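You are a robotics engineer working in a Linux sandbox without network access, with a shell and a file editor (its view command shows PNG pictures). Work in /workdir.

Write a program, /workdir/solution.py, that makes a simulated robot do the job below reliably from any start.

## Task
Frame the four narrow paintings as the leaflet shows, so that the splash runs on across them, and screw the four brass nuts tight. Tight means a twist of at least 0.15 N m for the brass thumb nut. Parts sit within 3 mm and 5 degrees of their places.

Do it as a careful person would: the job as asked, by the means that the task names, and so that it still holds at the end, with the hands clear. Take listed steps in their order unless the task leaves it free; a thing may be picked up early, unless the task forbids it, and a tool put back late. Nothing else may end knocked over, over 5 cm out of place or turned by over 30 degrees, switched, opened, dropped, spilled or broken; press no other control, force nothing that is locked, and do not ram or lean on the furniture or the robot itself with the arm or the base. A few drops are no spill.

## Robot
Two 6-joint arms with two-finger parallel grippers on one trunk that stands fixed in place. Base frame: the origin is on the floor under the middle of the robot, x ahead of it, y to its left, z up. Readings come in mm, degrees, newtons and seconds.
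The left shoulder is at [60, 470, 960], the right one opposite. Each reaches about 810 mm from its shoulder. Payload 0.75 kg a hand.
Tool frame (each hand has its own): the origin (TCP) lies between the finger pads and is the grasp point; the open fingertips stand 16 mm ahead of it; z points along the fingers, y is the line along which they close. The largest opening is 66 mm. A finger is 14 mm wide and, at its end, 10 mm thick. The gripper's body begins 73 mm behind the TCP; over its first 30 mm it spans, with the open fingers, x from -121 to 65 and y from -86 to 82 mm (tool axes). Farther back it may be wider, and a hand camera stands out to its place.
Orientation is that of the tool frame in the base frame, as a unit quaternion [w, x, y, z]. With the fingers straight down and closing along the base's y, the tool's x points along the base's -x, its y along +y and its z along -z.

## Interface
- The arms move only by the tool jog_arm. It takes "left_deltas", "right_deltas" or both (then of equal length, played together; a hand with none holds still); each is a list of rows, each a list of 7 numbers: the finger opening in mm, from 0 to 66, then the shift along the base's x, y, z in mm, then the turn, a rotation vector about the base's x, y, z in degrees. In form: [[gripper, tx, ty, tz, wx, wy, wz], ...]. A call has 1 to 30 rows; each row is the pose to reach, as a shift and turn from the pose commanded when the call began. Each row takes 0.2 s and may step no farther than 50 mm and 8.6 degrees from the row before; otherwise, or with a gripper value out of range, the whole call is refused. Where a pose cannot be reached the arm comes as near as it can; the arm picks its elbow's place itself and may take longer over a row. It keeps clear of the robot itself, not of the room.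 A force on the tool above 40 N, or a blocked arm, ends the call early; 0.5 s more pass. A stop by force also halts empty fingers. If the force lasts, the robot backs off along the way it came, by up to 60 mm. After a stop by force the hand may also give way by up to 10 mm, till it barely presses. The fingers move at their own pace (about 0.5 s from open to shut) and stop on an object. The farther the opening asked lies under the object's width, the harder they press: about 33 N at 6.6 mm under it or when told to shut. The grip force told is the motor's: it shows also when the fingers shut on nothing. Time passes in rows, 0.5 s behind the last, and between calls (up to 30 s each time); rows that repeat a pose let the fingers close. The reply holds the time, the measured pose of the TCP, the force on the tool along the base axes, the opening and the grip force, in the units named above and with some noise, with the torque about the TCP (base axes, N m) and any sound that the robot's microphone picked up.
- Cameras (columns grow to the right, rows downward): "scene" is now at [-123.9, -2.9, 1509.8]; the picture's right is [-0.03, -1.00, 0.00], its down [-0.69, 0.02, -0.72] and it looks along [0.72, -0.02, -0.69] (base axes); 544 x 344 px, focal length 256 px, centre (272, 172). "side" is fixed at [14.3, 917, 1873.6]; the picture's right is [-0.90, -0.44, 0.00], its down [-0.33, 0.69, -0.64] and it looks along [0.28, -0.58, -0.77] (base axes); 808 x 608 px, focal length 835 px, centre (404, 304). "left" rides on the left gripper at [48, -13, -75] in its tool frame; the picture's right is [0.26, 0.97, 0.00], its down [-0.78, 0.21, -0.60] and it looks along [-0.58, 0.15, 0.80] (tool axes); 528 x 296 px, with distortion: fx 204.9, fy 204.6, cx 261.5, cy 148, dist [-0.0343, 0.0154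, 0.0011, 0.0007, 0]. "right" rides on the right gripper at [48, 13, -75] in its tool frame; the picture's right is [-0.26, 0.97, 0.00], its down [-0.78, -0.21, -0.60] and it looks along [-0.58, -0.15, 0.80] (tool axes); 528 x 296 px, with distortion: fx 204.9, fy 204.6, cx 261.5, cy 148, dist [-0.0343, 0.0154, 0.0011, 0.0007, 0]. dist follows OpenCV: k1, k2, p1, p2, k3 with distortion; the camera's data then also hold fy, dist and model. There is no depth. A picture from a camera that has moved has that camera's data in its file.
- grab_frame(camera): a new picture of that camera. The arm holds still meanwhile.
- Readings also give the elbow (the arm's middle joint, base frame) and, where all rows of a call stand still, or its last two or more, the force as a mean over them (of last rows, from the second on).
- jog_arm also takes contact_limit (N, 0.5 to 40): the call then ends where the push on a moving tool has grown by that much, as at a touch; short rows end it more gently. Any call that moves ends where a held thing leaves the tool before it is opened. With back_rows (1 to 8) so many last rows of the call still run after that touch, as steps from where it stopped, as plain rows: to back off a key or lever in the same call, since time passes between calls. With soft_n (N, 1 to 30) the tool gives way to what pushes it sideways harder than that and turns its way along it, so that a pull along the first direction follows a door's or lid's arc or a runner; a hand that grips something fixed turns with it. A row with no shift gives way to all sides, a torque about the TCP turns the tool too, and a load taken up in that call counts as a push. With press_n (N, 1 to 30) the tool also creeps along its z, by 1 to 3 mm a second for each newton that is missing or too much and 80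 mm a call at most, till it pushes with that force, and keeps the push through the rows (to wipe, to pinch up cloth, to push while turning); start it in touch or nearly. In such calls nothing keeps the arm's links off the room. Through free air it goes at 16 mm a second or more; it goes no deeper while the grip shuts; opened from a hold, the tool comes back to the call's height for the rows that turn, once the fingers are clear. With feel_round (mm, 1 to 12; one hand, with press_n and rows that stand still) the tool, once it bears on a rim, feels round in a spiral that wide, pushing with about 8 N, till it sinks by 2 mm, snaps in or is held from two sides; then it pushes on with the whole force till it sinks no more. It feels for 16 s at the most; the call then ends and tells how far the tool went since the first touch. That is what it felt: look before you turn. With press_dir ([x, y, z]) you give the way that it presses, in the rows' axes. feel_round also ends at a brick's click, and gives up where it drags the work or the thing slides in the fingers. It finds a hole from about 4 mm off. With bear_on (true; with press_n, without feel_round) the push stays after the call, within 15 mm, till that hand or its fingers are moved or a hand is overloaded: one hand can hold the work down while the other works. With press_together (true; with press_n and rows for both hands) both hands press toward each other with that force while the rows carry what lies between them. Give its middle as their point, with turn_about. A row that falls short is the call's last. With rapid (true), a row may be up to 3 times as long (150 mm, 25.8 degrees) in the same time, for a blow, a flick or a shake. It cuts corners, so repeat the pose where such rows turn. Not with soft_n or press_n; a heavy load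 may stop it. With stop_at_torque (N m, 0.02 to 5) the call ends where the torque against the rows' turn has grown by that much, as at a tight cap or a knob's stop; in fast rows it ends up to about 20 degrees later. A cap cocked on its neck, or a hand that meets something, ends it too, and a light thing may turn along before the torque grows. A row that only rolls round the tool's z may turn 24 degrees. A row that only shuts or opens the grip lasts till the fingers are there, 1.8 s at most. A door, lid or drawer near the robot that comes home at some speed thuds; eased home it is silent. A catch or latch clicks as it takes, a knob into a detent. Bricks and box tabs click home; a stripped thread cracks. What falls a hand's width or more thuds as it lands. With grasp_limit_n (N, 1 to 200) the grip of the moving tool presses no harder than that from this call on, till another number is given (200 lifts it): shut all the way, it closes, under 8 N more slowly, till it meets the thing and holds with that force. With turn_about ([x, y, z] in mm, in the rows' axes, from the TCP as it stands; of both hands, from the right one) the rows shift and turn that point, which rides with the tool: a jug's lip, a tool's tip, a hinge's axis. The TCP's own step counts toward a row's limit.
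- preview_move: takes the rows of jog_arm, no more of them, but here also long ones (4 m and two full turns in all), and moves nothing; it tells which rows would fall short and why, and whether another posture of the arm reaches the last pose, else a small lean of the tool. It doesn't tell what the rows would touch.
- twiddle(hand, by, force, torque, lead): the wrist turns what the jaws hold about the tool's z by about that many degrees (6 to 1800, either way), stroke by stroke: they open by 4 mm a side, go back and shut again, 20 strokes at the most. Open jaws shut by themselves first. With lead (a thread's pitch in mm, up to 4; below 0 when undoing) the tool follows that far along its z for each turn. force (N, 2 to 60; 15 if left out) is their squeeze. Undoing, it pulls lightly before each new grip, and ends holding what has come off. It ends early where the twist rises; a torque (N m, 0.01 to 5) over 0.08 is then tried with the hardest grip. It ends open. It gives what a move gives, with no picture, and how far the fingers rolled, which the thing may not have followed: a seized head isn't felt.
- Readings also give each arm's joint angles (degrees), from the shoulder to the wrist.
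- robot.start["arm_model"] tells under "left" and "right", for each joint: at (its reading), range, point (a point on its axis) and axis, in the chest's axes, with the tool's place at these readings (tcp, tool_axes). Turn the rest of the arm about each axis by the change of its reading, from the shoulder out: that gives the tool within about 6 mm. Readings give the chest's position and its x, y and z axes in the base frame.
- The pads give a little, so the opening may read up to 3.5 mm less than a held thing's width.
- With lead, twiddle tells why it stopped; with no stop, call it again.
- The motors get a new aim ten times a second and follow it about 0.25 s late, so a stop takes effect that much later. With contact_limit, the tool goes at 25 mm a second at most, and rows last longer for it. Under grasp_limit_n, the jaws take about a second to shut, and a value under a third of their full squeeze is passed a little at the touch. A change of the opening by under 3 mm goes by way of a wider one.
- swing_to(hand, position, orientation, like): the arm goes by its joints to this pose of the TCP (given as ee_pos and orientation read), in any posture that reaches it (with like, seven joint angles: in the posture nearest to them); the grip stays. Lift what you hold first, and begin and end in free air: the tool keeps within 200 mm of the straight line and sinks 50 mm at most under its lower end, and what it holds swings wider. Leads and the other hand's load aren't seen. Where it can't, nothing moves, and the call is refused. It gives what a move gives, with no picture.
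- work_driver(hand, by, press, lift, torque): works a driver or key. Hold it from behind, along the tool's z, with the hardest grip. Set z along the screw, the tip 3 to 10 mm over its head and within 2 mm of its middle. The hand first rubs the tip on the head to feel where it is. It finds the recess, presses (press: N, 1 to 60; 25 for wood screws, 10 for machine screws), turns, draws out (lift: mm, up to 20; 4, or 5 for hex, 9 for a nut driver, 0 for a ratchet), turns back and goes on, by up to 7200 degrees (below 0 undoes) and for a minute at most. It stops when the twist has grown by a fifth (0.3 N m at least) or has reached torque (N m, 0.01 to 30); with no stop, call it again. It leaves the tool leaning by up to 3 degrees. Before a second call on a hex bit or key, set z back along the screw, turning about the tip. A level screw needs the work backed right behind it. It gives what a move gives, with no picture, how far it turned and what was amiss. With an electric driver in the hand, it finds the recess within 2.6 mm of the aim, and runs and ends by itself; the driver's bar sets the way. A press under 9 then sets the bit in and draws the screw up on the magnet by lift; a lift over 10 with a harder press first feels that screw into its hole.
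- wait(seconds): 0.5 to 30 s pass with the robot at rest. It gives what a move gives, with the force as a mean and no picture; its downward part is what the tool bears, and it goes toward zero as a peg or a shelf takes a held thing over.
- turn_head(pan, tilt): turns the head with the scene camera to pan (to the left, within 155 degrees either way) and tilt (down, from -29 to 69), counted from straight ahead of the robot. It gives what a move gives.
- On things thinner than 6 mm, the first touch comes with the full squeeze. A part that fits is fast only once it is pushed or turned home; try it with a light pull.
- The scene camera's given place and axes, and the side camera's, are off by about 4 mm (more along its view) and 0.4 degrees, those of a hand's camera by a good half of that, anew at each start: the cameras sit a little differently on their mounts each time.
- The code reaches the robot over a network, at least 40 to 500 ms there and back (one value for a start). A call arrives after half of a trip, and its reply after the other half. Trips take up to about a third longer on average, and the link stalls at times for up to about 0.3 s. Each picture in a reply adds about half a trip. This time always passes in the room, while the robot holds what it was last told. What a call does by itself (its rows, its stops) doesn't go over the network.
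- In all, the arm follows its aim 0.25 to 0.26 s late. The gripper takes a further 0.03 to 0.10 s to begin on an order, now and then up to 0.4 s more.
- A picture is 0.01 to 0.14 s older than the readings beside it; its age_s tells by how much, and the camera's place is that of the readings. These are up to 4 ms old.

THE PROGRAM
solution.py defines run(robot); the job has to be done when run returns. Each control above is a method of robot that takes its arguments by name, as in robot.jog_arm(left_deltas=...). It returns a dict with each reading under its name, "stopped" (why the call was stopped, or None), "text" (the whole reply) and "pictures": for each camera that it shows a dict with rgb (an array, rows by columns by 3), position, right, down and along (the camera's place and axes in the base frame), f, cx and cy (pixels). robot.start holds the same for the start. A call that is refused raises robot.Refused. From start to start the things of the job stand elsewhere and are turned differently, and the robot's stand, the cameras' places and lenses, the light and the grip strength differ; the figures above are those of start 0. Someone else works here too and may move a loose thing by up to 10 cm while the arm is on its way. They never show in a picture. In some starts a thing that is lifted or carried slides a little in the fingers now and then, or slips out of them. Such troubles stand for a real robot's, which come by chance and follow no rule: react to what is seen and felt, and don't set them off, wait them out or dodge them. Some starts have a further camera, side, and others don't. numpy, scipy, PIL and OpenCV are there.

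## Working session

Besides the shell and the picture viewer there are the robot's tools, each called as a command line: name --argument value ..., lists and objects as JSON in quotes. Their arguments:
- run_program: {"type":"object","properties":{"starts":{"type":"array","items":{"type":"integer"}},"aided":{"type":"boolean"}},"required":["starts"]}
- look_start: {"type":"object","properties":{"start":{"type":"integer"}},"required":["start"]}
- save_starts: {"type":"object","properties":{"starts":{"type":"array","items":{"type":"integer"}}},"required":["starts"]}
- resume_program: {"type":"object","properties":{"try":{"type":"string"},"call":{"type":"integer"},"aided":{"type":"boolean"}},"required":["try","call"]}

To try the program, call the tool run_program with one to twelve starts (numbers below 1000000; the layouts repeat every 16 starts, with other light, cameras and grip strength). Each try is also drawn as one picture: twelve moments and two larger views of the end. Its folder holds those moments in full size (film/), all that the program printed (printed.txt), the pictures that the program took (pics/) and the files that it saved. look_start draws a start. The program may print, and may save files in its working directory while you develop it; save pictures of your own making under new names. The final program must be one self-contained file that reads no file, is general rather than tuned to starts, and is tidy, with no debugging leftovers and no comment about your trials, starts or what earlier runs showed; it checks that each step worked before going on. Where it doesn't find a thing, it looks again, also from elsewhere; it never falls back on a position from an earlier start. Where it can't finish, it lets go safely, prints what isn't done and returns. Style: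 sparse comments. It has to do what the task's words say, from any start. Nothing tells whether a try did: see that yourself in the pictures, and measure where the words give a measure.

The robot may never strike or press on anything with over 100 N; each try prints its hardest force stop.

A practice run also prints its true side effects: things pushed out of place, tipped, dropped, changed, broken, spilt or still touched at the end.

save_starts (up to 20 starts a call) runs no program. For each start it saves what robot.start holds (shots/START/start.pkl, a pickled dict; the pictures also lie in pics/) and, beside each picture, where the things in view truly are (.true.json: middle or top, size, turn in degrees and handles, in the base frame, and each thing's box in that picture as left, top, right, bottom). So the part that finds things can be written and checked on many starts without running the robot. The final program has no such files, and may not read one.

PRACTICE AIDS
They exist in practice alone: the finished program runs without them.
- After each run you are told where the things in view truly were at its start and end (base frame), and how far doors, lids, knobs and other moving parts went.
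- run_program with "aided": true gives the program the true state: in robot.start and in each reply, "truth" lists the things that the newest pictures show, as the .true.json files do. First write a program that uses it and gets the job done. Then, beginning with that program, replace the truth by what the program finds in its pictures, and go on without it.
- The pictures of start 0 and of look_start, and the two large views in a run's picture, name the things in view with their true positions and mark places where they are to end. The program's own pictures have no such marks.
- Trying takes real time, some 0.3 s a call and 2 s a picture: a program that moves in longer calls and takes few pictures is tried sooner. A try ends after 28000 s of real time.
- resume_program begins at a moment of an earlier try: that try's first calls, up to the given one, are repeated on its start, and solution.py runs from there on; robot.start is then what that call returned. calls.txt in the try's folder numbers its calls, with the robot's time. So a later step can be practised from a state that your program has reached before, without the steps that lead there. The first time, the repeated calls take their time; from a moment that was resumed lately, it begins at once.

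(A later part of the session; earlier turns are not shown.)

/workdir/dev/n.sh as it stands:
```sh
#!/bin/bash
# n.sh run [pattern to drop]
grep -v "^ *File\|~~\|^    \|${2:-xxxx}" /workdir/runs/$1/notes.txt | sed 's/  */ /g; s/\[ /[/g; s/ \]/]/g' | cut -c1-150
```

```bash
cd /workdir; cat dev/src/50_plan.py; sed -n 1,230p dev/src/60_job.py
```

```text
# ---------------------------------------------------------------- planning

@dataclass
class Hold:
    """How a part may be held."""
    depth: float  # how deep the fingertips go
    offsets: tuple  # where along the part, the best place first
    spares: tuple  # places that only serve to set it down elsewhere
    roll: float  # by how much the fingers may be rolled against it
    turns: tuple  # turns of the part that leave it the same


HOLDS = {
    'block': Hold(11, (27, 0, -15), (50,), 12, (0, 180)),
    'painting': Hold(12, (37, 15, -10), (58,), 10, (0,)),
    'long rail': Hold(12, (114,), (80, 45, 10), 15, (0, 180)),
    'short rail': Hold(12, (68,), (40, 10), 15, (0, 180)),
    'nut': Hold(13, (0,), (), 12, range(0, 360, 15)),
    'fallen block': Hold(12, (0, 27), (), 10, (0,)),
    'fallen long rail': Hold(9, (10, 45, 80, 114), (), 10, (0,)),
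    'fallen short rail': Hold(9, (10, 40, 68), (), 10, (0,)),
    'fallen nut': Hold(17, (0,), (), 24, (0,)),
    'upturned block': Hold(8, (0, 27), (), 12, (0, 180)),
    'upturned long rail': Hold(12, (10, 45, 80, 114), (), 15, (0, 180)),
    'upturned short rail': Hold(12, (10, 40, 68), (), 15, (0, 180)),
    'upturned nut': Hold(13, (0,), (), 12, range(0, 360, 15)),
}
PITCHES = (0, 10, 20, 28, 35, 42, -10, -20, -28)


def tilts(part):
    """The turns, with their costs, that take a part past its balance so that it tips onto its next side."""
    if part.name == 'nut':
        return [((0, -70, 0), 0), ((0, -58, 0), 12)]
    return [((-55, 0, 0), 0), ((-52, 0, 0), 15)] if part.shape.width > part.shape.height else [((-47, 0, 0), 0)]


@functools.cache
def grasps(kind):
    """Poses of the tool in the part's frame, their costs, and which of them are spare ones."""
    hold, rows = HOLDS[kind], []
    for yaw, offset, pitch in itertools.product((0, 180)[:1 + (len(hold.turns) == 1)], hold.offsets + hold.spares, PITCHES):
        tip = SHAPES[kind].height - hold.depth + 5 * abs(np.sin(np.radians(pitch)))
        middle = 0 if kind == 'nut' and not pitch else 3.6
        tool = flat(0, 0, tip, yaw) @ DOWN @ pose((offset, 0, 0), (0, -pitch, 0)) @ pose((-middle, 0, -15.7))
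        rows.append((tool, abs(offset - hold.offsets[0]) / 30, offset in hold.spares))
    return tuple(map(np.array, zip(*rows)))


def rolled(kind, roll):
    """The pose in which a part ends, in its own frame, when rolled fingers shut on it."""
    if kind == 'fallen nut':
        middle, rise = SHAPES[kind].height / 2, 0
    else:
        middle = SHAPES[kind].height - HOLDS[kind].depth / 2
        rise = SHAPES[kind].width / 2 * abs(np.sin(np.radians(roll)))
    return pose((0, 0, middle + rise), (roll, 0, 0)) @ pose((0, 0, -middle))


def hand_points(opening, tips=1):
    """Points on the fingers, whose tips count as so thick, and on the gripper's body, in the tool's frame."""
    fingers = [(3.6 + a * (5 + 0.23 * d), side * (opening / 2 + b * max(tips, 1 + 0.41 * d)), 15.7 - d)
               for d in (0, 8, 18, 30, 45, 60) for a in (-1, 1) for b in (0, 1) for side in (-1, 1)]
    body = [(x, side * np.interp(x, (-121, -35, 35, 65, 75), (25, 86, 86, 25, 0)), -73)
            for x in (-121, -78, -35, 0, 35, 50, 65, 75) for side in (-1, 1)]
    return np.array(fingers + body)


@dataclass
class Move:
    """One part to be carried: the grasp, and the part's poses as it is taken and as it is left."""
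    part: Part
    arm: Arm
    grasp: np.ndarray
    turn: float
    roll: float
    goal: np.ndarray
    cost: float
    final: bool = False
    origin: tuple = None  # the part's state and pose before, while it can be laid back

    @property
    def shove(self):
        """How the opened fingers go to push a tilted part over."""
        return 32 * unit(self.goal[:3, 2] * (1, 1, 0)) * (tilt_of(self.goal) > 40 and self.part.name != 'nut')

    @property
    def taking(self):
        """The tool's pose on the part where that lies now."""
        return self.part.pose @ flat(0, 0, 0, self.turn) @ rolled(self.part.kind, self.roll) @ self.grasp


def lookout(arm, part, tool):
    """A pose, turned like the tool's, with the hand's camera above the part's near end."""
    T = flat(*part.pose[:3, 3], yaw_of(tool @ DOWN)) @ DOWN
    T = T @ pose((max(part.shape.length / 2 - 15, 25), 0, -part.shape.height))
    leans = (leaning(arm, T, lean) @ pose((0, 0, -105)) for lean in range(0, 31, 5))
    return arm.within_reach(min(leans, key=lambda T: max(arm.stretch(T), REACH - 5)))


class Planner:
    """Finds the way of one part to its seat: directly, or by a place where it is taken anew."""

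    def __init__(self, arms, bench, board, part, solids, whim):
        self.arms, self.bench, self.board, self.part, self.kind = arms, bench, board, part, part.kind
        self.solids = solids
        self.whims = whim * np.random.default_rng(whim).random(len(grasps(self.kind)[0]))

    def room(self, tools, opening, tips=8):
        """The least distance of the hand from anything else, for each of the tool poses."""
        slim, points = ((hand_points(opening, t) @ tools[:, :3, :3].swapaxes(1, 2) + tools[:, None, :3, 3]).reshape(-1, 3)
                        for t in (1, tips))
        body = np.tile(hand_points(opening)[:, 2] < -70, len(tools))
        room = np.minimum(slim[:, 2] - self.bench.height(slim) + np.where(body, -1, 3), self.bench.clearance(slim) - 15)
        for shape, T in self.solids:
            near = np.linalg.norm(points - T[:3, 3], axis=1) < np.hypot(shape.length, shape.width) / 2 + 50
            room[near] = np.minimum(room[near], distance_to(shape.boxes, apply(inv(T), points[near])) - 15 * body[near])
        return room.reshape(len(tools), -1).min(1)

    def efforts(self, arm, T, taking):
        """For each grasp the least cost of having the part at T, and the turn and roll for that."""
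        hold = HOLDS[self.kind]
        rolls = hold.roll * np.array([0, 0.5, -0.5, 1, -1] if taking else [0])
        ways = np.array(list(itertools.product(hold.turns if tilt_of(T) < 40 else (0,), rolls)))
        poses = np.array([T @ flat(0, 0, 0, turn) @ rolled(self.kind, roll) @ grasps(self.kind)[0] for turn, roll in ways])
        pitch, roll = (np.degrees(np.arcsin(np.clip(-poses[..., 2, n], -1, 1))) for n in (0, 1))
        costs = ((1.5 if self.kind == 'nut' else 0.5) * ((pitch / 20) ** 2 + (pitch / 35) ** 8) + abs(roll) / 10
                 + abs(ways[:, 1:]) / 4 + 6 * ramp(arm.stretch(poses), 555, REACH) ** 2 + (arm.joints(poses)[..., 5] / 170) ** 2)
        able = arm.reaches(poses) & (arm.stretch(poses) < REACH - 2) & (pitch > -31) & (pitch < 46) & (poses[..., 2, 2] < 0)
        costs[~able] = np.inf
        if able.any():
            room = self.room(poses[able], SHAPES[self.kind].width + 4)
            wedged = taking and self.room(poses[able], SHAPES[self.kind].width, tips=1) > -1
            costs[able] += np.where(room > 0.5, 2 * ramp(room, 8 if taking else 6, 0), np.where(wedged, 16 - room, np.inf))
        return costs.min(0), ways[costs.argmin(0)]

    def carry(self, arm, start, goal, final):
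        """The cheapest move from the start's efforts to the goal, or None."""
        tools, costs, spare = grasps(self.kind)
        (taking, ways), (leaving, turns) = start, self.efforts(arm, goal, False)
        costs = np.where(spare & final, np.inf, costs + self.whims + taking + leaving)
        best = costs.argmin()
        if np.isfinite(costs[best]):
            return Move(self.part, arm, tools[best], *ways[best], goal @ flat(0, 0, 0, turns[best, 0]), costs[best], final)

    def direct(self, start, seat):
        moves = [self.carry(arm, self.efforts(arm, start, True), seat, True) for arm in self.arms]
        return min(filter(None, moves), key=lambda move: move.cost, default=None)

    def resting(self, T):
        """T at the height at which the part would lie firmly there, or None."""
        plan = plan_points(self.kind) * (1.6 if self.kind == 'nut' else 1)
        points = apply(T, plan)
        ground, inside = self.bench.height(points), self.bench.inside_mat(points)
        near, under = np.where(inside > -5, MAT_TOP, ground) * 1.0, np.where(inside > 4, ground, TABLE_TOP) * 1.0
        for shape, X in self.solids:
            for box in shape.boxes:
                outside = distance_to(box[None, :, :2], apply(inv(X), points)[:, :2])
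                near[outside < 8] = np.maximum(near[outside < 8], X[2, 3] + box[1, 2])
                under[outside < -2] = np.maximum(under[outside < -2], X[2, 3] + box[1, 2])
        bearing = plan[under > near.max() - 1.5, :2] / (SHAPES[self.kind].length, SHAPES[self.kind].width)
        corners = all((bearing * corner > 0.2).all(1).any() for corner in itertools.product((-1, 1), repeat=2))
        if len(bearing) == len(plan) if self.kind == 'nut' else corners:
            return flat(*T[:2, 3], near.max(), yaw_of(T))

    def stages(self):
        """Places on the board that both arms reach, the nearest first."""
        yaws = {'nut': [0], 'painting': [0, 90, 180, 270]}.get(self.kind, [0, 90])
        places = [self.board @ flat(x, y, 0, yaw) for x, y, yaw in grid(span(75, 15), span(130, 6.5), yaws)]
        return sorted(places, key=lambda T: max(np.linalg.norm((T[:3, 3] - arm.shoulder)[:2]) for arm in self.arms))

    def by_stage(self, seat, places):
        starts = [(arm, self.efforts(arm, self.part.pose, True)) for arm in self.arms]
        starts = [(arm, start) for arm, start in starts if np.isfinite(start[0]).any()]
        found = []
        for T in itertools.islice(filter(lambda T: T is not None, map(self.resting, places)), 40 * bool(starts)):
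            moves = [move for arm, start in starts if (move := self.carry(arm, start, T, False))]
            onward = moves and self.direct(T, seat)
            if onward:
                found.append(min(moves, key=lambda move: move.cost))
                found[-1].cost += onward.cost + 8
            if len(found) == 6:
                break
        return min(found, key=lambda move: move.cost, default=None)

    def is_free(self, T):
        """Whether the part has flat ground at T, with room to tip over."""
        points = apply(T, plan_points(self.kind))
        inside = self.bench.inside_mat(points)
        level = inside.min() > 0 and np.median(inside) > 30 or -210 < inside.min() and inside.max() < -30
        return (level and self.bench.clearance(points).min() > 60
                and all(distance_to(shape.boxes, apply(inv(X), points)).min() > 30 for shape, X in self.solids))

    def tipping(self):
        """The move that tips a fallen or upturned part onto its next side, or at least brings it near."""
        middle, moves = pose((0, 0, SHAPES[self.kind].height / 2)), []
        places = self.bench.ground(self.bench.mat + [[40, -130], [-40, 130]], 35)
        for arm in self.arms:
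            start = self.efforts(arm, self.part.pose, True)
            handy = sorted(places, key=lambda place: np.linalg.norm(place[:2] - (420, 330 * arm.sign)))[:220]
            free = filter(self.is_free, (flat(*place, yaw) for place in handy for yaw in range(0, 360, 30)))
            for T in itertools.islice(free, 400 * np.isfinite(start[0]).any()):
                nearer = [((0, 0, 0), 40)] * bool(np.linalg.norm((T - self.part.pose)[:2, 3]) > 100)
                for turn, cost in tilts(self.part) + nearer:
                    goal = T @ middle @ pose(turn=turn) @ inv(middle)
                    goal = raised(goal, T[2, 3] - apply(goal, SHAPES[self.kind].corners)[:, 2].min())
                    move = self.carry(arm, start, goal, False)
                    if move and self.room(raised(moved(move.goal @ move.grasp, move.shove), 2)[None], 30)[0] > 0:
                        move.cost += cost
                        moves.append(move)
                if sum(move.arm is arm and move.cost < 12 for move in moves) > 9:
                    break
        return min(moves, key=lambda move: move.cost, default=None)


# ---------------------------------------------------------------- the job

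STUD_TIP, NUT_ON_STUD, STROKE = 9, 6, 326
ASIDE = [(0, 0), (0, 0), (2, 0), (-2, 0), (0, 2), (0, -2)]
NUT_GRASP = flat(0, 0, 5 + 15.7) @ DOWN


@dataclass
class Joint:
    """How a part goes onto its pegs, block or studs."""
    entry: float  # how far above its seat it first meets them
    reach: float  # from its middle to where it meets them
    lead: float  # how much lower the near end goes in
    home: float  # how far above its seat it may be let go
    slack: float  # and how much more where it sticks

    @property
    def ends(self):
        return np.array([(-self.reach, 0, 0), (self.reach, 0, 0)])

    def lifted(self, heights):
        """The part's pose in its seat with its ends at these heights."""
        return pose((0, 0, np.mean(heights)), (0, np.degrees((heights[0] - heights[1]) / (2 * self.reach)), 0))

    @property
    def perches(self):
        return [self.lifted(self.entry * np.array(ends)) for ends in ((1, 1), (1, 0), (0, 1))]


JOINTS = {'block': Joint(11, 40, 0, 2.5, 1.5), 'painting': Joint(12, 65, 0, 3, 1.5),
          'long rail': Joint(33, 144.5, 11, 3, 5), 'short rail': Joint(21, 97, 11, 3, 5)}


class Job:
    def __init__(self, robot):
        self.robot = robot
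        self.arms = [Arm(robot, side) for side in ('left', 'right')]
        self.board = flat(450, 0, MAT_TOP)
        self.bench = Bench(self.board)
        self.parts = []
        self.tints = {}
        self.move = None
        self.setbacks = 0

    # ------------------------------------------------------------ looking

    def sorted_colours(self, view, camera):
        seen = view.mat_tint(self.bench.ground(self.bench.mat))
        self.tints[camera] = max(self.tints.get(camera, (1, (0.14, 0.17))), seen, key=lambda t: t[0])
        view.sort_colours(self.tints[camera][1], self.bench.ground(self.bench.area))
        return view

    def look(self, arm, margin=4):
        return self.sorted_colours(arm.look(margin), arm.side)

    def overview(self):
        for arm in self.arms:
            self.park(arm)
        return self.sorted_colours(View(self.robot.grab_frame(camera='scene')['pictures']['scene']), 'scene')

    def find_frame(self, view):
        """Finds the board, with all that is mounted on it, anywhere in the head's picture."""
        if any('rail' in part.kind and part.state == 'mounted' for part in self.parts):
            view.colours['dark'] = np.maximum(view.colours['dark'], view.colours['rail'])
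        places = grid(np.arange(300, 620, 15), span(300, 15), [MAT_TOP], np.arange(-90, 90, 10))
        best = places[rate(view, 'board', places, 18).argmax()]
        place, score = climb(functools.partial(rate, view, 'board', margin=7), best, [(6, 4), (3, 2), (1.5, 1)])
        found = best_fit(self.fit_frame(view, flat(*place) @ pose((x, 0, 0)), 5, (2, 2)) for x in (0, -7, -14, 7))
        note('frame', place.round(), '%.2f' % score, found.pose[:3, 3].round(), 'm%.2f' % found.match)
        if score < 0.4 or found.match < 0.4:
            raise Trouble('the backboard was not found')
        self.shift_board(found.pose)

    def calibrate(self, arm):
        calibration, count, arm.error = Calibration(arm, self.board), 0, np.zeros(len(DOUBT))
        arm.move(flat(400, 430 * arm.sign, 900, -60 * arm.sign) @ DOWN)
        calibration.add_fingers(self.look(arm, margin=None))
        for yaw, lean, distance in SIGHTINGS:
            target = apply(self.board, (0, 40 * arm.sign, 0))
            T = sighting(arm, target, yaw * arm.sign, (lean[0] * arm.sign, lean[1]), distance)
            if arm.reaches(T):
                arm.move(T)
                count += calibration.add_board(self.look(arm), first=not count)
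        if count < 4 or calibration.spread > 2:
            raise Trouble(f'the {arm.side} arm could not be calibrated')
        arm.move(arm.rest)

    def prepare(self):
        """Finds the board, calibrates both arms against it and finds the parts."""
        for arm in self.arms:
            arm.swing(arm.rest)
        for pan, tilt in ((0, 50), (12, 46), (-12, 54), (0, 42)):
            self.robot.turn_head(pan=pan, tilt=tilt)
            try:
                self.find_frame(self.overview())
                self.bench = Bench(self.board)
                for arm in self.arms:
                    self.calibrate(arm)
                return self.survey()
            except Trouble as trouble:
                note('TROUBLE', trouble)
                reason = trouble
        raise reason

    def survey(self):
        self.parts = self.bench.detect(self.overview(), self.board)

    def others(self, part):
        return [other for other in self.parts if other is not part and other.state != 'lost']

    def solids(self, part):
        return [(BOARD, self.board)] + [(other.shape, other.pose) for other in self.others(part)]

    def shift_board(self, T):
        T = flat(*T[:2, 3], MAT_TOP, yaw_of(T))
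        for part in self.parts:
            if part.state in ('staged', 'mounted'):
                part.pose = T @ inv(self.board) @ part.pose
        self.board = T

    def fit_frame(self, view, guess, doubt, radii=(6, 4, 2, 2)):
        members = [(BOARD, np.eye(4))] + [(p.on_board, inv(self.board) @ p.pose) for p in self.parts if p.state == 'mounted']
        hiding = [(p.shape, p.pose) for p in self.others(None) if p.state != 'mounted']
        return fit(view, members, guess, [doubt, doubt, 1, 0.25, 0.25, 0.3 * doubt], radii, hiding)

    def track_board(self, view):
        """Fits the board with all that is mounted on it; gives its pose as this view has it."""
        for reach, turn in ((6, 2), (18, 4)):
            offsets = sorted(grid(span(reach, 6), span(reach, 6), span(turn, turn)), key=np.linalg.norm)
            found = best_fit(self.fit_frame(view, self.board @ flat(x, y, 0, yaw), 2) for x, y, yaw in offsets)
            if found.match > 0.8 and found.ends > 0.65:
                break
        if found.match < 0.7 or found.merit < 0.65:
            raise FrameMoved('the frame is not where it was')
        self.shift_board(found.pose)
        return found.pose

    def candidates(self, part, view, area):
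        """Places that look like the part, leaving out known parts that look alike."""
        outlines = lambda colour: [apply(p.pose, p.shape.corners) for p in self.others(part) if p.shape.colours[0] == colour]
        view = view.without(outlines(part.shape.colours[0]) * (part.panel is None), 1)
        if part.name == 'nut':
            brass, painted = view.colours['brass'], view.without(outlines('canvas'), 1).free < view.free
            view.colours = {'brass': np.where(painted, 0.4 * brass + 0.6 * view.colours['shaded brass'], brass)}
        return [T for _, T in self.bench.candidates(view, part.name, part.panel, area, self.solids(part))]

    def locate(self, part, view):
        """Finds the part in a hand's picture, near where it was thought to be."""
        if part.state == 'staged' and part.name != 'nut' and self.confirm(part, view, least=0.8):
            return True
        for radius in (25, 120):
            for T in self.candidates(part, view, part.pose[:2, 3] + [[-radius], [radius]])[:3]:
                if self.confirm(part, view, self.bench.lies(view, part.name, T, self.solids(part))):
                    return True
        return False

    def is_other(self, part, view, found):
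        """Whether the fit has caught a known part of the same kind, another panel, or gold paint for a nut."""
        shape = SHAPES[found.kind]
        core = apply(found.pose, grid(np.linspace(-0.4, 0.4, 9) * shape.length, [0], [shape.height / 2]))
        near = 11 if part.name == 'nut' else 2
        if any(np.mean(distance_to(other.shape.boxes, apply(inv(other.pose), core)) < near) > 0.4
               for other in self.others(part) if other.name == part.name):
            return True
        if part.name == 'nut' and plan_distance('board', self.board, core[4:5])[0] < -25:
            return view.read(view.colours['shaded brass'], view.project(core[4] + grid(*[span(6, 3)] * 3))).mean() < 0.15
        return part.panel is not None and panel_misfit(view, found.pose).argmin() != 2 * part.panel

    def confirm(self, part, view, guesses=None, least=0.6):
        """Fits the part's edges, starting from each guess (kind, pose); tells whether it is there."""
        solids, nut = self.solids(part), part.name == 'nut'
        guesses = guesses or (self.bench.lies(view, 'nut', levelled(part.pose), solids) if nut else [(part.kind, part.pose)])
        rivals = [guess for guess in guesses if guess[0] != part.kind]
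        found = self.bench.best_lie(view, [guess for guess in guesses if guess[0] == part.kind] or guesses, solids)
        hollow = hollowness(view, found.pose @ pose((0, 0, 16))) if found.kind == 'nut' else 0
        note('first', found.kind, 'm%.2f e%.2f h%.2f' % (found.match, found.ends, hollow))
        if rivals and (found.match < least or part.state != 'loose' and (found.merit < 0.9 or hollow > 0.2)):
            rival = self.bench.best_lie(view, rivals, solids)
            note('rival', rival.kind, 'm%.2f e%.2f' % (rival.match, rival.ends))
            if rival.merit > found.merit + 0.09 and (rival.merit > 0.8 or found.match < least):
                found = rival
        middle = apply(found.pose, [(0, 0, SHAPES[found.kind].height / 2)])
        note('seen', found.kind, middle[0].round(), 'y%.0f t%.0f m%.2f e%.2f' % (yaw_of(found.pose), tilt_of(found.pose), found.match, found.ends))
        if found.match < least or found.ends < 0.5 or found.seen < 30 or self.is_other(part, view, found):
            return False
        if part.name in HOLES:
            self.tell_way_up(part, view, found)
        part.kind, part.pose = found.kind, found.pose
        if nut:
            part.pose = flat(*middle[0] - (0, 0, part.shape.height / 2), yaw_of(found.pose))
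        return True

    def tell_way_up(self, part, view, found):
        """Corrects the fit of a block or nut by whether the face that shows has the underside's holes."""
        T, height = found.pose @ SHAPES[found.kind].upright, SHAPES[part.name].height
        facing = T[:3, 2] @ unit(view.eye - T[:3, 3])
        spots = [T @ pose((x, 0, height * (facing > 0))) for x in HOLES[part.name]]
        hollows = [hollowness(view, spot) for spot in spots if abs(facing) > 0.25 and view.sees(spot[:3, 3])]
        note('face %.2f' % facing, np.round(hollows, 2))
        if hollows and (min(hollows) > 0.28 or min(hollows) < 0.16 and abs(facing) > 0.5):
            reverse = (min(hollows) > 0.28) == (facing > 0)
        else:
            reverse = T[:3, 2] @ (part.pose @ part.shape.upright)[:3, 2] < -0.5
        if reverse and 'fallen' in found.kind:
            found.pose = found.pose @ flat(0, 0, 0, 180)
        elif reverse:
            found.kind = 'upturned ' + part.name if found.kind == part.name else part.name

    def inspect(self, part, move=None):
        """Looks at the part from close by; it is lost if it is not there."""
        arm = move.arm if move else self.arms[int(part.pose[1, 3] < 0)]
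        toward = unit(part.pose[:3, 3] - arm.shoulder) @ part.pose[:3, 0]
        arm.grip = 66
        self.travel(arm, lookout(arm, part, move.taking if move else levelled(part.pose) @ flat(0, 0, 0, 180 * (toward < 0)) @ DOWN))
        view = self.look(arm)
        if not self.locate(part, view):
            part.state = 'lost'
            return False
        for other in self.others(part):
            if other.state == 'loose' and other.name != 'nut' and apart(part.kind, part.pose, other.kind, other.pose) < 30:
                self.confirm(other, view, least=0.75)
        return True

    def wide_views(self, near):
        """Pictures of the bench from the head, and then from the hands, beginning near the given point."""
        yield self.overview()
        targets = apply(self.bench.origin, grid((-40, 130, 290), (-480, -160, 160, 480), [MAT_TOP]))
        for target in sorted(targets, key=lambda target: np.linalg.norm(target - near)):
            arm = self.arms[int(target[1] < 0)]
            arm.grip = 66
```

```bash
cd /workdir; sed -n 231,640p dev/src/60_job.py; cat dev/src/70_run.py
```

```text
            self.travel(arm, sighting(arm, target, 0, (0, 0), 330))
            yield self.look(arm)

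    def search(self, part):
        """Looks for a lost part from afar, and from close by wherever something looks like it."""
        tried = []
        for view in self.wide_views(part.pose[:3, 3]):
            view.cover([self.bench.leaflet] * bool(view.eye[2] > 1300), 0)
            for T in self.candidates(part, view, self.bench.area)[:3]:
                if all(np.linalg.norm(T[:2, 3] - place) > 20 for place in tried):
                    tried.append(T[:2, 3])
                    part.kind, part.pose = part.name, T
                    note('try', part.kind, T[:3, 3].round())
                    if self.inspect(part):
                        part.state = 'staged'
                        return
        raise Trouble(f'a {part.name} was not found')

    def find_held(self, move, view):
        """Corrects the grasp by what the hand's camera sees of the held part."""
        part, arm = move.part, move.arm
        if arm.opening < part.shape.width - 5:
            raise Trouble(f'a {part.name} slipped from the fingers')
        pinch = pose(apply(move.grasp, (3.6, 0, 10)))
        guess, sigma = arm.tool @ inv(move.grasp) @ pinch, [3, 0.3, 2, 1, 3, 0.5]
        slides = [(0, 0, 0), (-5, 0, 0), (5, 0, 0), (0, -5, 0), (0, 0, 4), (0, 0, -4), (-10, 0, 0), (10, 0, 0),
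                  (-17, 0, 0), (17, 0, 0)]
        found = best_fit(fit(view, [(part.shape, inv(pinch))], guess @ pose((x, 0, z), (0, pitch, 0)), sigma, (10, 6, 4, 2, 2))
                         for x, z, pitch in slides)
        if found.match > 0.6:
            move.grasp = pinch @ inv(found.pose) @ arm.tool
        part.pose = arm.tool @ inv(move.grasp)

    def check_seat(self, arm, part, rivals=()):
        """Looks whether the part lies in its seat rather than shifted as in one of the rivals, if need be twice."""
        nut = part.kind == 'nut'
        sigma = [1.2, 1.2, 3, 0.5, 0.5, 0.01] if nut else [1.2, 1.2, 0.8, 0.4, 0.3, 0.6]
        above = lookout(arm, part, arm.tool)
        for T in (above, arm.within_reach(raised(above @ pose((-25, 0, 0), (0, 0, np.sign(arm.q[5]) * arm.sign * 40)), 25))):
            self.travel(arm, T)
            view, seat = self.look(arm), inv(self.board) @ part.pose
            goal = self.track_board(view) @ seat
            found, *shifted = (fit(view, [(part.on_board, np.eye(4))], goal @ shift, sigma, (4, 2, 2), self.solids(part))
                               for shift in (np.eye(4), *rivals))
            note('put', gap(goal, found.pose).round(1), 'm%.2f' % found.match, '%.2f' % found.merit, ['%.2f' % f.merit for f in shifted])
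            if any(rival.merit > found.merit + 0.03 for rival in shifted):
                return False
            if found.match > (0.5 if nut else 0.78) and np.linalg.norm(gap(goal, found.pose)[:2]) < 3.5:
                return True
        return False

    # ------------------------------------------------------------ moving

    def travel(self, arm, goal):
        """Up, across above everything, and down to the goal."""
        for other in self.arms:
            if other is not arm and goal is not arm.rest:
                self.park(other)
        top = max(apply(T, shape.corners)[:, 2].max() for shape, T in self.solids(self.move and self.move.part))
        top += 25 * any(part.state == 'lost' and not self.move for part in self.parts)
        height = top + 14 + (self.move.grasp[2, 3] if self.move else 25)
        ends = [raised(T, max(0, height - T[2, 3])) for T in (arm.tool, goal)]
        limit = self.bench.origin[0, 3] + 170
        across = np.linalg.norm((ends[0] - ends[1])[:2, 3]) > 60
        inside = [moved(T, (limit - T[0, 3], 0, 0)) for T in ends if across and T[0, 3] > limit + 30]
        stops = [arm.within_reach(T) for T in (ends[0], *inside, ends[1])] + [goal]
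        stops = [B for A, B in zip([arm.tool] + stops, stops) if not np.allclose(A, B, atol=1e-3)]
        if stops:
            arm.move(*stops)

    def park(self, arm):
        if np.linalg.norm((arm.tool - arm.rest)[:3, 3]) > 30:
            self.travel(arm, arm.rest)

    def planner(self, part):
        return Planner(self.arms, self.bench, self.board, part, self.solids(part), max(0, self.setbacks - 1))

    def plan(self, parts, seat, seen=()):
        """The best move of any of the parts, or None; those that were seen from close by are preferred."""
        seat, parts = self.board @ seat, sorted(parts, key=lambda part: part not in seen)
        upright = [self.planner(part) for part in parts if part.kind == part.name]
        moves = [move for p in upright if not self.aslant(p.part) and (move := p.direct(p.part.pose, seat))]
        if not moves or min(move.cost for move in moves) > 11:
            moves += itertools.islice(filter(None, (p.by_stage(seat, p.stages()) for p in upright)), 1)
        moves = moves or [move for part in parts if part.kind != part.name and (move := self.planner(part).tipping())]
        return min(moves, key=lambda move: move.cost - 2 * (move.part in seen), default=None)

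    def aslant(self, part):
        """A nut that lies on an edge has to be set down and taken anew."""
        if part.kind != 'nut':
            return False
        rim, core = (self.bench.height(apply(part.pose, lathe([(radius, 0)])), self.solids(part)) for radius in (11, 4))
        return rim.max() > core.min() + 2

    def choose(self, parts, seat):
        """Looks at the parts from close by, till the best move is that of a part which was seen so."""
        seen = []
        while not (move := self.plan(parts, seat, seen)) or move.part not in seen:
            if len(seen) == len(parts):
                raise Trouble(f'no {parts[0].name} can be reached')
            seen.append(move.part if move else next(part for part in parts if part not in seen))
            if not self.inspect(seen[-1], move):
                raise Trouble(f'a {parts[0].name} is not where it was')
        return move

    def fetch(self, parts, seat):
        """Picks up one of the parts."""
        for _ in range(3):
            move = self.choose(parts, seat)
            arm, part, planner = move.arm, move.part, self.planner(move.part)
            openings = [min(66, part.shape.width + extra) for extra in (18, 13, 8, 5)]
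            arm.grip = max(openings, key=lambda opening: min(planner.room(move.taking[None], opening)[0], 2.5))
            self.travel(arm, raised(move.taking, 32))
            kind, before = part.kind, part.pose
            if self.confirm(part, self.look(arm)) and part.kind == kind and np.linalg.norm(gap(before, part.pose)[3:]) < 12:
                break
            parts = [part]
        else:
            part.state = 'lost'
            raise Trouble(f'a {part.name} could not be made out')
        arm.move(raised(move.taking, 20), move.taking)
        for lower in (2, 4):
            if (arm.tool - move.taking)[2, 3] > 2.2 and arm.reply[arm.side + '_contact_force'][2] < 12:
                arm.move(raised(move.taking, -lower))
        arm.set_grip(0)
        slip = gap(move.taking, arm.tool)
        note('grip %.1f' % arm.opening, slip[:3].round(1))
        if not -4.5 < arm.opening - part.shape.width < 1.5 or (arm.tool - move.taking)[2, 3] > 5:
            part.state = 'lost'
            raise Trouble(f'a {part.name} was not gripped well')
        move.grasp = move.grasp @ pose(slip[:3] * (1, 0, 1), slip[3:] * (0, 1, 0))
        move.origin = (part.state, arm.tool @ inv(move.grasp))
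        part.state, part.turns, self.move = 'held', 0, move

    def release(self, arm, aside=(0, 0, 0)):
        """Opens the fingers a little and lifts them; going aside first, they push a tipped part over."""
        self.move = None
        arm.set_grip(min(66, max(arm.grip, arm.opening + (3.2 if np.any(aside) else 5))))
        if np.any(aside):
            arm.move(raised(moved(arm.tool, aside), -2), step=6)
        arm.move(arm.within_reach(raised(arm.tool, 21)))
        arm.grip = 66

    def hover(self, move, seat, height):
        """Takes the held part over the seat and looks; gives the picture and the board's pose in it."""
        self.travel(move.arm, move.arm.within_reach(raised(self.board @ seat, height) @ move.grasp))
        view = self.look(move.arm)
        self.find_held(move, view)
        return view, self.track_board(view) if plan_distance('board', np.eye(4), seat[None, :3, 3])[0] < 0 else self.board

    def put(self, move):
        """Sets the held part on its seat or stage and lets go; tells whether it lies on its seat."""
        arm, part = move.arm, move.part
        seat = inv(self.board) @ move.goal
        if not move.final:
            goal = self.hover(move, seat, 30)[1] @ seat
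            arm.move(raised(goal, 4) @ move.grasp)
            arm.move(raised(goal, -2) @ move.grasp, step=8)
        elif part.kind == 'nut':
            self.hang(move, seat)
            seat = raised(seat, NUT_ON_STUD)
        else:
            self.insert(move, seat)
        part.pose, part.state = self.board @ seat, 'staged'
        if tilt_of(part.pose) > 40:
            part.kind = part.name if 'fallen' in part.kind else 'fallen ' + part.name
            part.pose = moved(levelled(part.pose), 18 * unit(part.pose[:3, 2] * (1, 1, 0)))
            part.pose[2, 3] = self.bench.height(part.pose[None, :3, 3])[0]
        self.release(arm, move.shove)
        return move.final and self.check_seat(arm, part)

    def insert(self, move, seat):
        """Lowers the held part step by step; where it sticks, the wrist feels about.

        A rail goes in near end first. Till then its far end is skewed off its stud, on which it would jam.
        """
        arm, part, joint = move.arm, move.part, JOINTS[move.part.kind]
        board = self.hover(move, seat, joint.entry + 30)[1]
        tilt, entered, skew = np.array([0, joint.lead]), joint.entry - (5.5 if joint.lead else 3.5), 0

        def at(heights, aside=(0, 0)):
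            shift = flat(aside[0], aside[1] + skew / 2, 0, np.degrees(skew / (2 * joint.reach)))
            return board @ seat @ shift @ joint.lifted(heights) @ move.grasp

        def watch():
            """The ends of the part, from their places in the seat."""
            nonlocal board
            view = self.look(arm)
            self.find_held(move, view)
            found = best_fit((self.fit_frame(view, board @ pose((x, y, 0)), 1)
                              for x, y in ((0, 0), (4, 0), (-4, 0), (0, 4), (0, -4))), 0.75, 0.5)
            board = found.pose if found.match > 0.75 else board
            self.shift_board(board)
            E = apply(inv(board @ seat) @ part.pose, joint.ends) - joint.ends
            note('>', ' '.join('%.1f' % v for v in (*E[0], *E[1, 1:])), 'm%.2f' % found.match)
            return apply(inv(board @ seat) @ part.pose, joint.ends) - joint.ends

        for _ in range(3):
            arm.move(at(joint.entry + 4 + tilt))
            if abs(watch()[:, :2]).max() < 3.5:
                break
        heights, stuck = joint.entry + 3 + tilt, 0
        if joint.lead:
            skew = 6.5 * np.sign(seat[:3, 1] @ seat[:3, 3])
            arm.move(at(heights))
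        arm.settle(at(heights), apply(inv(move.grasp), joint.ends[:1]), 0.7)
        for _ in range(24):
            seeking = heights[0] > entered
            if skew and not seeking:
                skew, stuck, goal = 0, 0, np.array([heights[0], joint.entry + 3])
                arm.move(at(goal))
            elif stuck:
                high = (heights > heights.max() - 3) | seeking
                start = min(heights[0], joint.entry + 1) + 2.5 + tilt if seeking else heights + 2.5 * high
                goal, aside = np.minimum(start - 7.5 * high, heights), np.array(ASIDE[stuck - 1]) * seeking
                goal = goal[0] + tilt if seeking else goal
                on_stud = not seeking and heights[1] > entered
                arm.move(at(start, aside))
                arm.feel(at(start, aside), at(goal, aside), 0.5 if on_stud and joint.lead else 2,
                         0 if seeking and joint.lead else min(1, 45 * (1 + stuck * on_stud) / joint.reach))
            else:
                goal = heights[0] - 10 + tilt if seeking else np.minimum(heights, max(heights.max() - 11, -2))
                goal = np.maximum(goal, joint.home - 5)
                arm.move(at(goal), step=4)
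            note('w' if stuck else 'd')
            heights = watch()[:, 2]
            if heights.max() < joint.home + joint.slack * min(stuck, 1):
                return
            lag = heights - goal
            stuck = stuck + 1 if (lag[0] if seeking else lag.max()) > 3 + (not stuck) else 0
            if stuck > len(ASIDE):
                break
        if joint.lead and heights.min() < entered:
            move.origin = None
        raise Trouble(f'a {part.kind} does not go in')

    # ------------------------------------------------------------ the nuts

    def hang(self, move, seat):
        """Sets the held nut on its stud, which it shows by sinking lower than beside the stud's middle."""
        arm = move.arm
        at = lambda height, aside=0: raised(goal, height) @ move.grasp @ pose((0, aside, 0))
        height = lambda: (inv(goal) @ arm.tool @ inv(move.grasp))[2, 3]
        for attempt in range(4):
            view, board = self.hover(move, seat, 50 + 8 * attempt)
            stud = find_stud(view, board @ seat)
            goal = board @ seat if stud is None else stud
            note('stud', 'none' if stud is None else gap(board @ seat, goal)[:2].round(1))
            arm.move(at(STUD_TIP + 6, 6))
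            arm.move(at(STUD_TIP - 7, 6), step=4)
            rim, ray = height(), view.eye - goal[:3, 3]
            goal = moved(goal, np.clip(rim - STUD_TIP, -4, 4) * ray / ray[2] * (1, 1, 0))
            arm.move(at(rim + 4, 6), at(rim + 4))
            arm.settle(at(rim + 3), apply(inv(move.grasp), np.zeros((1, 3))), 0.6)
            arm.move(at(rim - 7), step=4)
            note('rim %.1f down %.1f' % (rim, rim - height()))
            if height() > rim - 1.8:
                arm.move(at(rim + 1.5))
                arm.feel(at(rim + 1.5), at(rim - 7), 2, 0)
                note('felt %.1f' % (rim - height()))
            if rim - 6 < height() <= rim - 1.8:
                return
        raise Trouble('a nut does not go onto its stud')

    def plumb(self, seat):
        """The arm for turning the nut at this seat, and how far it is from reaching it with ease."""
        lack = lambda arm: arm.stretch(self.board @ seat @ NUT_GRASP) - 576
        arm = min(self.arms, key=lack)
        return arm, lack(arm)

    def bring_in_reach(self, seat):
        """Pushes the frame round from the other side till the seat is in reach from straight above."""
        if self.plumb(seat)[1] < 0:
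            return
        side = -np.sign(seat[1, 3])
        arm = self.arms[int(side < 0)]
        at = lambda out: self.board @ flat(80, side * (162 + out), 28, -90 * side) @ DOWN
        arm.grip = 4
        self.travel(arm, raised(at(12), 45))
        self.track_board(self.look(arm))
        arm.move(at(12))
        for _ in range(10):
            depth = min(self.plumb(seat)[1] + 2, 7)
            arm.move(at(-depth - 6), step=4)
            self.shift_board(self.board @ flat(0, -0.65 * depth * side, 0, -0.25 * depth * side))
            self.track_board(self.look(arm))
            note('pushed', self.board[:2, 3].round(), '%.1f lack %.1f' % (yaw_of(self.board), self.plumb(seat)[1]))
            if self.plumb(seat)[1] < -2:
                break
        arm.move(at(8), raised(at(8), 40))
        if self.plumb(seat)[1] > 8:
            raise Trouble('a stud is out of reach')

    def screw(self, nut, seat):
        """Turns the nut down in long strokes, till a slow turn meets more than the twist that is asked for."""
        arm = self.plumb(seat)[0]
        back = STROKE / 2 * arm.sign
        grasp = NUT_GRASP @ flat(0, 0, 0, arm.sign * (arm.joints(self.board @ seat @ NUT_GRASP)[5] - back))
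        arm.grip = 40
        self.travel(arm, raised(self.board @ seat, 45) @ grasp)
        tool = self.track_board(self.look(arm)) @ seat @ grasp

        def turn(to, step, twist):
            """One stroke; tells whether the twist ended it."""
            arm.roll(back, 23, openings=(29, 0))
            if abs(arm.opening - 20) > 2.5:
                raise Trouble('a nut was not gripped well')
            free = arm.roll(to, step, stop_at_torque=twist)
            nut.turns += abs(arm.q[5] - back) / 360
            return not free

        def spin():
            return any(turn(-back, 20, 0.1) for _ in range(9))

        def test(twist):
            return turn(back - 40 * arm.sign, 2, twist)

        def astride(action, *args):
            arm.move(raised(tool, 20), tool)
            arm.settle(tool, np.zeros((1, 3)), 0.7)
            resisted = action(*args)
            self.release(arm)
            arm.swing(raised(arm.tool, 5))
            arm.grip = 40
            return resisted

        for twist in (0.22, 0.19, 0.17):
            if astride(spin) and nut.turns > 4 and astride(test, twist):
                nut.pose = self.board @ seat
                return
        raise Trouble('a nut did not get tight')

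    # ------------------------------------------------------------ step by step

    def recover(self, part, seat):
        """Finds a lost part; one that slipped over its seat may have fallen into it."""
        if np.linalg.norm((part.pose - self.board @ seat)[:2, 3]) < 15 and part.kind == part.name:
            part.pose, part.state = raised(self.board @ seat, NUT_ON_STUD * (part.kind == 'nut')), 'staged'
            rivals = JOINTS[part.kind].perches if part.kind in JOINTS else ()
            seated = self.check_seat(self.arms[int(part.pose[1, 3] < 0)], part, rivals)
            part.state = 'mounted' if seated else 'lost'
        if part.state == 'lost':
            self.search(part)

    def place(self, kind, seat, panel):
        """Brings a part to the seat, unless one is there."""
        parts = [part for part in self.parts if (part.name, part.panel) == (kind, panel)]
        for _ in range(7):
            for part in parts:
                if part.state == 'lost':
                    self.recover(part, seat)
                if part.state == 'mounted' and np.linalg.norm((part.pose - self.board @ seat)[:2, 3]) < 9:
                    return part
            self.fetch([p for p in parts if p.state == 'staged'] or [p for p in parts if p.state == 'loose'], seat)
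            move = self.move
            if self.put(move):
                move.part.state = 'mounted'
        raise Trouble(f'a {kind} does not stay in its place')

    def mount(self, kind, seat, panel):
        if kind != 'nut':
            return self.place(kind, seat, panel)
        self.bring_in_reach(seat)
        nut = self.place(kind, seat, panel)
        try:
            self.screw(nut, seat)
        except Trouble:
            arm = self.plumb(seat)[0]
            self.release(arm)
            if not self.check_seat(arm, nut):
                nut.state = 'lost'
            raise

    def let_go(self, lay_back):
        move = self.move
        if move and move.origin and lay_back and move.arm.opening > move.part.shape.width - 5:
            state, T = move.origin
            self.travel(move.arm, raised(T, 5) @ move.grasp)
            move.arm.move(raised(T, -2) @ move.grasp, step=8)
            move.part.pose, move.part.state = T, state
        elif move:
            move.part.pose, move.part.state = move.arm.tool @ inv(move.grasp), 'lost'
        for arm in self.arms:
            if np.linalg.norm((arm.tool - arm.rest)[:3, 3]) > 30:
                self.release(arm)
                self.park(arm)
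                arm.swing(arm.rest)

    def withdraw(self):
        """Lays a held part back where it was taken, and takes the hands away."""
        for attempt in range(5):
            try:
                return self.let_go(lay_back=attempt < 3)
            except (Trouble, self.robot.Refused) as trouble:
                note('TROUBLE in withdraw', trouble)
                continue

    def do(self, step):
        trouble = None
        for self.setbacks in range(8):
            try:
                if isinstance(trouble, FrameMoved):
                    self.find_frame(self.overview())
                return self.mount(*step)
            except (Trouble, self.robot.Refused) as error:
                note('TROUBLE', error)
                trouble = error
                self.withdraw()
        raise trouble


def run(robot):
    job, left = Job(robot), list(STEPS)
    try:
        job.prepare()
        while left:
            job.do(left[0])
            left.pop(0)
        print('The paintings are framed and the four nuts are tight.')
    except (Trouble, robot.Refused) as trouble:
        kinds = collections.Counter(kind for kind, _, _ in left)
        print(f'Stopped: {trouble}. Not done:', ', '.join(f'{count} x {kind}' for kind, count in kinds.items()))
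    job.withdraw()
```

```bash
cd /workdir; cat dev/ck.sh dev/hooks.py dev/p_a.py dev/w.sh; for s in 48 52 57 58 35; do echo == $s; grep -h "TRIAL\|RESULT\|TROUB\|back\|forced" runs/026_start$s/notes.txt | cut -c1-150; done
```

```text
#!/bin/bash
# ck.sh body.py run from to : dev build that restores that checkpoint
cd /workdir; dev/build.sh $1 >/dev/null
if [ -n "$2" ]; then python - "$@" <<'P'
import sys,base64
s=open('solution.py').read(); _,_,run,a,b=sys.argv
s=s.replace("eval(open('/workdir/dev/ck.txt').read())",repr((run,int(a),int(b))))
s=s.replace("pickle.load(open(file, 'rb'))","pickle.loads(__import__('base64').b64decode(%r))"%base64.b64encode(open('runs/%s/ck_%s.pkl'%(run,a),'rb').read()))
open('solution.py','w').write(s)
P
grep "CHECKPOINT $3 " runs/$2/notes.txt; head -3 runs/$2/calls.txt | cut -c1-100
else sed -i "s|eval(open('/workdir/dev/ck.txt').read())|None|" solution.py; fi
# ======== dev hooks (not part of the final program)
import pickle, time, traceback
np.set_printoptions(precision=2, suppress=True, linewidth=200)
LOG = []
def note(*a):
    with open('notes.txt', 'a') as f: print('[%d %.0f]' % (SPY.n, SPY.t), *a, file=f)
class Spy:
    def __init__(s, robot): s.robot, s.start, s.Refused, s.n, s.t, s.truth, s.pic = robot, robot.start, robot.Refused, 0, 0, {}, None
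    def __getattr__(s, name):
        def call(**kw):
            r = getattr(s.robot, name)(**kw); s.n += 1; s.t = r.get('time', s.t)
            if name == 'grab_frame': s.pic = r['pictures'][kw['camera']]; s.truth = r.get('truth')
            else: LOG.append((s.n, name, kw, {k: v for k, v in r.items() if k not in ('pictures', 'truth')}))
            if r.get('stopped') and 'torque grew' not in r['stopped'] or 'out of reach' in r.get('text', ''): note('STOP', name, r.get('stopped') or r['text'][:150].replace('\n', ' '))
            return r
        return call
def wrap(owner, name, after):
    old = owner[name] if isinstance(owner, dict) else getattr(owner, name)
    def new(*a, **k):
        r = old(*a, **k); after(r, *a, **k); return r
    owner.__setitem__(name, new) if isinstance(owner, dict) else setattr(owner, name, new)
VIEWS = []
def keep(view, job, arm=None, margin=4):
    view.n = SPY.n
    VIEWS.append(dict(n=SPY.n, pic={k: v for k, v in SPY.pic.items() if k != 'rgb'}, camera=view.camera.copy(), truth=SPY.truth, side=arm and arm.side,
                      tool=arm and arm.tool, opening=arm and arm.opening, q=arm and arm.q, mat=job.bench.mat, tint=job.tints[arm.side if arm else 'scene'][1], board=job.board, tag=getattr(job, 'tag', None),
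                      parts=[(p.kind, p.pose.copy(), p.state, p.panel) for p in getattr(job, 'parts', [])]))
wrap(Job, 'look', keep); wrap(Job, 'overview', keep)
FITS = []
QUIET = [0]
def keepfit(r, view, members, guess, sigma, radii=None, others=()):
    names = {id(v): k for k, v in SHAPES.items()}
    FITS.append(dict(n=SPY.n, members=[(names.get(id(s), 'tip'), p) for s, p in members], guess=guess, sigma=sigma, radii=radii, pose=r.pose, camera=view.camera.copy(),
                     others=[(names.get(id(s), 'tip'), p) for s, p in others], match=r.match, seen=r.seen))
    note('  fit', names.get(id(members[0][0]), 'tip'), 'm %.2f e %.2f n %d' % (r.match, r.ends, r.seen), 'd', gap(guess, r.pose).round(1), 'sd', (np.diag(np.linalg.inv(r.information + np.diag(1 / np.square(sigma)))) ** .5).round(1))
wrap(globals(), 'fit', keepfit)
wrap(Job, 'calibrate', lambda r, job, arm: note('cal', arm.side, arm.error))
wrap(Calibration, 'add', lambda r, c, t: note('  spread %.2f' % c.spread))
MOVES = []
wrap(Arm, 'move', lambda r, arm, *p, **k: MOVES.append(dict(n=SPY.n, side=arm.side, goal=p[-1], got=arm.tool, want=arm.joints(p[-1]), q=arm.q)))
def true_of(part):
    T = SPY.truth; T = T['things'] if isinstance(T, dict) else T or []
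    word = {'nut': 'nut', 'long rail': 'long', 'short rail': 'short', 'block': 'mounting', 'painting': 'painting'}[part.name]
    T = sorted((t for t in T if word in t['name']), key=lambda t: np.linalg.norm(np.array(t['centre']) - part.pose[:3, 3]))[:1]
    return ' '.join('%s y%d t%d' % (np.array(t['centre']).astype(int), t['yaw'], t['tilt']) for t in T)
wrap(Job, 'confirm', lambda r, job, part, *a, **k: note('  =>', r, part.kind, 'y%d' % yaw_of(part.pose), 'true', true_of(part)))
def desc(m):
    G = m.grasp; tip = apply(G, [(3.6, 0, 15.7)])[0]
    return '%s %s%s p%d o%d r%d c%.0f at %s' % (m.part.kind, m.arm.side, '' if m.final else '>(%d,%d,%d,%d)' % (*m.goal[:3, 3], yaw_of(m.goal)), round(tilt_of(G)), abs(tip[0]), m.roll, m.cost, m.part.pose[:3, 3].round())
wrap(Job, 'plan', lambda m, *a: note('plan', desc(m) if m else 'NONE'))
def truth_line(arm):
    T = SPY.grab_frame(camera=arm.side).get('truth'); T = T['things'] if isinstance(T, dict) else T or []
    near = sorted((t for t in T if 'nut' in t['name']), key=lambda t: np.linalg.norm(np.array(t['centre']) - arm.tool[:3, 3]))[:1]
    VIEWS.append(dict(n=SPY.n, pic={k: v for k, v in SPY.pic.items() if k != 'rgb'}, camera=arm.camera_at(arm.q, arm.error), truth=SPY.truth, side=arm.side, tool=arm.tool, opening=arm.opening, q=arm.q, mat=VIEWS[-1]['mat'], tint=VIEWS[-1]['tint'], board=None, parts=[]))
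    return ' '.join('%s y%d t%d' % (np.array(t['centre']).astype(int), t['yaw'], t['tilt']) for t in near + [t for t in T if 'board' in t['name']])
def rolled_note(r, arm, angle, step, **k):
    tq = arm.reply[arm.side + '_wrist_torque']; F = arm.reply[arm.side + '_contact_force']
    if 'stop_at_torque' in k: note('roll', k['stop_at_torque'], 'free' if r else 'STOPPED', 'j6 %.0f op %.1f tq %.2f F' % (arm.q[5], arm.opening, tq[2]), np.round(F), arm.tool[:3, 3].round(1), truth_line(arm) if 'stop_at_torque' in k and not r else '')
wrap(Arm, 'roll', rolled_note)
def save(job, name):
    robot, job.robot = job.robot, None
    for a in job.arms: a.robot = None
    state = dict(job.__dict__, arms=[dict(a.__dict__, reply=None) for a in job.arms], parts=[p.__dict__ for p in job.parts], bench=job.bench.origin)
    pickle.dump(state, open('ck_%s.pkl' % name, 'wb')); note('CHECKPOINT', name, 'call', SPY.n)
    job.robot = robot
    for a in job.arms: a.robot = robot
def restore(robot, file):
    job = Job(robot); state = pickle.load(open(file, 'rb'))
    for a, d in zip(job.arms, state.pop('arms')): a.__dict__.update(d); a.robot = robot
    job.parts = [Part(**d) for d in state.pop('parts')]
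    job.__dict__.update(state); job.robot = robot
    job.bench = Bench(job.bench)
    return job
def dev_run(robot, body):
    global SPY
    SPY = Spy(robot); t = time.time()
    try: body(SPY)
    except Exception: note(traceback.format_exc()); print(traceback.format_exc()[-45:].strip())
    finally:
        pickle.dump(dict(log=LOG, views=VIEWS, fits=FITS, moves=MOVES), open('log.pkl', 'wb'))
        print('calls', SPY.n, 'sim %.0f real %.0f' % (SPY.t, time.time() - t))
import os
CK = eval(open('/workdir/dev/ck.txt').read())
def body(robot):
    if CK: job = restore(robot, '/workdir/runs/%s/ck_%d.pkl' % CK[:2])
    else: job = Job(robot); job.prepare(); save(job, 0)
    for n, step in list(enumerate(STEPS))[CK[1] if CK else 0:CK[2] if CK else 16]:
        job.do(step); save(job, n + 1)
    for arm in job.arms: job.park(arm)
    job.overview()
def run(robot): dev_run(robot, body)
#!/bin/bash
# w.sh run from to [drop]
/workdir/dev/n.sh $1 " fit \|first\|seen\|CHECK\|free j6\|${4:-xxxx}" | awk -F'[ \\[]' -v a=$2 -v b=$3 '$2>=a&&$2<=b' | sed 's/^\[\([0-9]*\) [0-9]*\]/\1/; s/\.\( \|\]\)/\1/g' | cut -c1-130
== 48
== 52
[41 85] TRIAL short rail 1
[47 128] forced short rail right>(576,-569,747,0) p0 o68 r0 c5 at [ 417. -362.  746.] 47.0
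[56 144] RESULT [ 585 -588  750] y0 t90 fallen short rail
[62 159] back fallen short rail right>(366,-578,740,-30) p0 o10 r0 c40 at [ 578. -583.  738.] 0.0
[70 172] RESULT [ 373 -583  750] y-30 t90 fallen short rail
[77 189] back fallen short rail right>(576,-570,749,180) p0 o68 r-5 c27 at [ 366. -577.  738.] 52.0
[87 207] RESULT [ 584 -579  750] y-180 t90 fallen short rail
[93 227] back fallen short rail right>(370,-571,749,150) p0 o9 r0 c22 at [ 576. -574.  737.] 52.0
[102 244] RESULT [ 378 -578  750] y150 t90 fallen short rail
[102 244] TRIAL nut 2
[105 278] TROUBLE forced no nut can be reached
== 57
[41 80] TRIAL short rail 1
[47 122] forced short rail right>(541,-513,747,0) p0 o67 r0 c5 at [ 416. -375.  746.] 47.0
[56 137] RESULT [ 550 -517  750] y-1 t90 fallen short rail
[62 157] back fallen short rail right>(362,-585,749,-150) p0 o10 r0 c22 at [ 544. -523.  738.] 52.0
[73 176] RESULT [ 372 -581  750] y-149 t90 fallen short rail
[79 200] back fallen short rail right>(580,-585,749,150) p0 o9 r0 c22 at [ 365. -587.  738.] 52.0
[88 215] RESULT [ 587 -581  750] y150 t90 fallen short rail
[94 239] back fallen short rail right>(580,-585,749,150) p0 o9 r0 c22 at [ 580. -588.  738.] 52.0
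[103 254] RESULT [ 589 -577  750] y150 t90 fallen short rail
[103 254] TRIAL long rail 1
[110 281] forced long rail left>(436,554,747,180) p0 o115 r15 c13 at [546. -12. 745.] 47.0
[121 304] RESULT [602  -5 758] y-90 t0 fallen long rail
== 58
[41 76] TRIAL short rail 2
[47 118] forced short rail right>(525,-582,747,0) p0 o68 r0 c5 at [ 484. -400.  745.] 47.0
[56 132] RESULT [ 519 -587  750] y-1 t90 fallen short rail
[67 166] forced fallen short rail right>(525,-407,755,0) p0 o67 r0 c11 at [ 525. -593.  737.] 55.0
[77 183] RESULT [ 519 -397  756] y0 t90 fallen short rail
[83 205] back fallen short rail right>(525,-407,755,180) p0 o67 r0 c11 at [ 529. -404.  745.] 55.0
[94 224] RESULT [ 519 -397  756] y-180 t90 fallen short rail
[101 250] back fallen short rail right>(525,-407,755,180) p0 o68 r5 c13 at [ 528. -404.  744.] 55.0
[113 272] RESULT [ 518 -397  756] y-180 t90 fallen short rail
[120 297] back fallen short rail right>(525,-407,755,180) p0 o68 r5 c13 at [ 527. -404.  744.] 55.0
[132 319] RESULT [ 518 -398  756] y-180 t90 fallen short rail
== 35
[42 80] TRIAL long rail 1
[48 124] forced long rail right>(573,-562,747,0) p10 o114 r0 c5 at [543. -60. 745.] 47.0
[57 140] RESULT [ 584 -574  750] y180 t90 fallen long rail
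[63 156] back fallen long rail right>(433,-563,749,180) p0 o10 r0 c22 at [ 575. -579.  738.] 52.0
[74 175] RESULT [ 444 -556  750] y0 t90 fallen long rail
[80 198] back fallen long rail right>(503,-563,749,180) p0 o10 r0 c22 at [ 435. -562.  739.] 52.0
[89 213] RESULT [ 512 -579  752] y0 t0 long rail
[89 213] TRIAL short rail 1
[95 259] TROUBLE forced a short rail is not where it was
[109 372] TROUBLE a short rail is not where it was
[120 449] TROUBLE a short rail is not where it was
[130 524] TROUBLE a short rail is not where it wasgrep: runs/026_start48/notes.txt: No such file or directory
```

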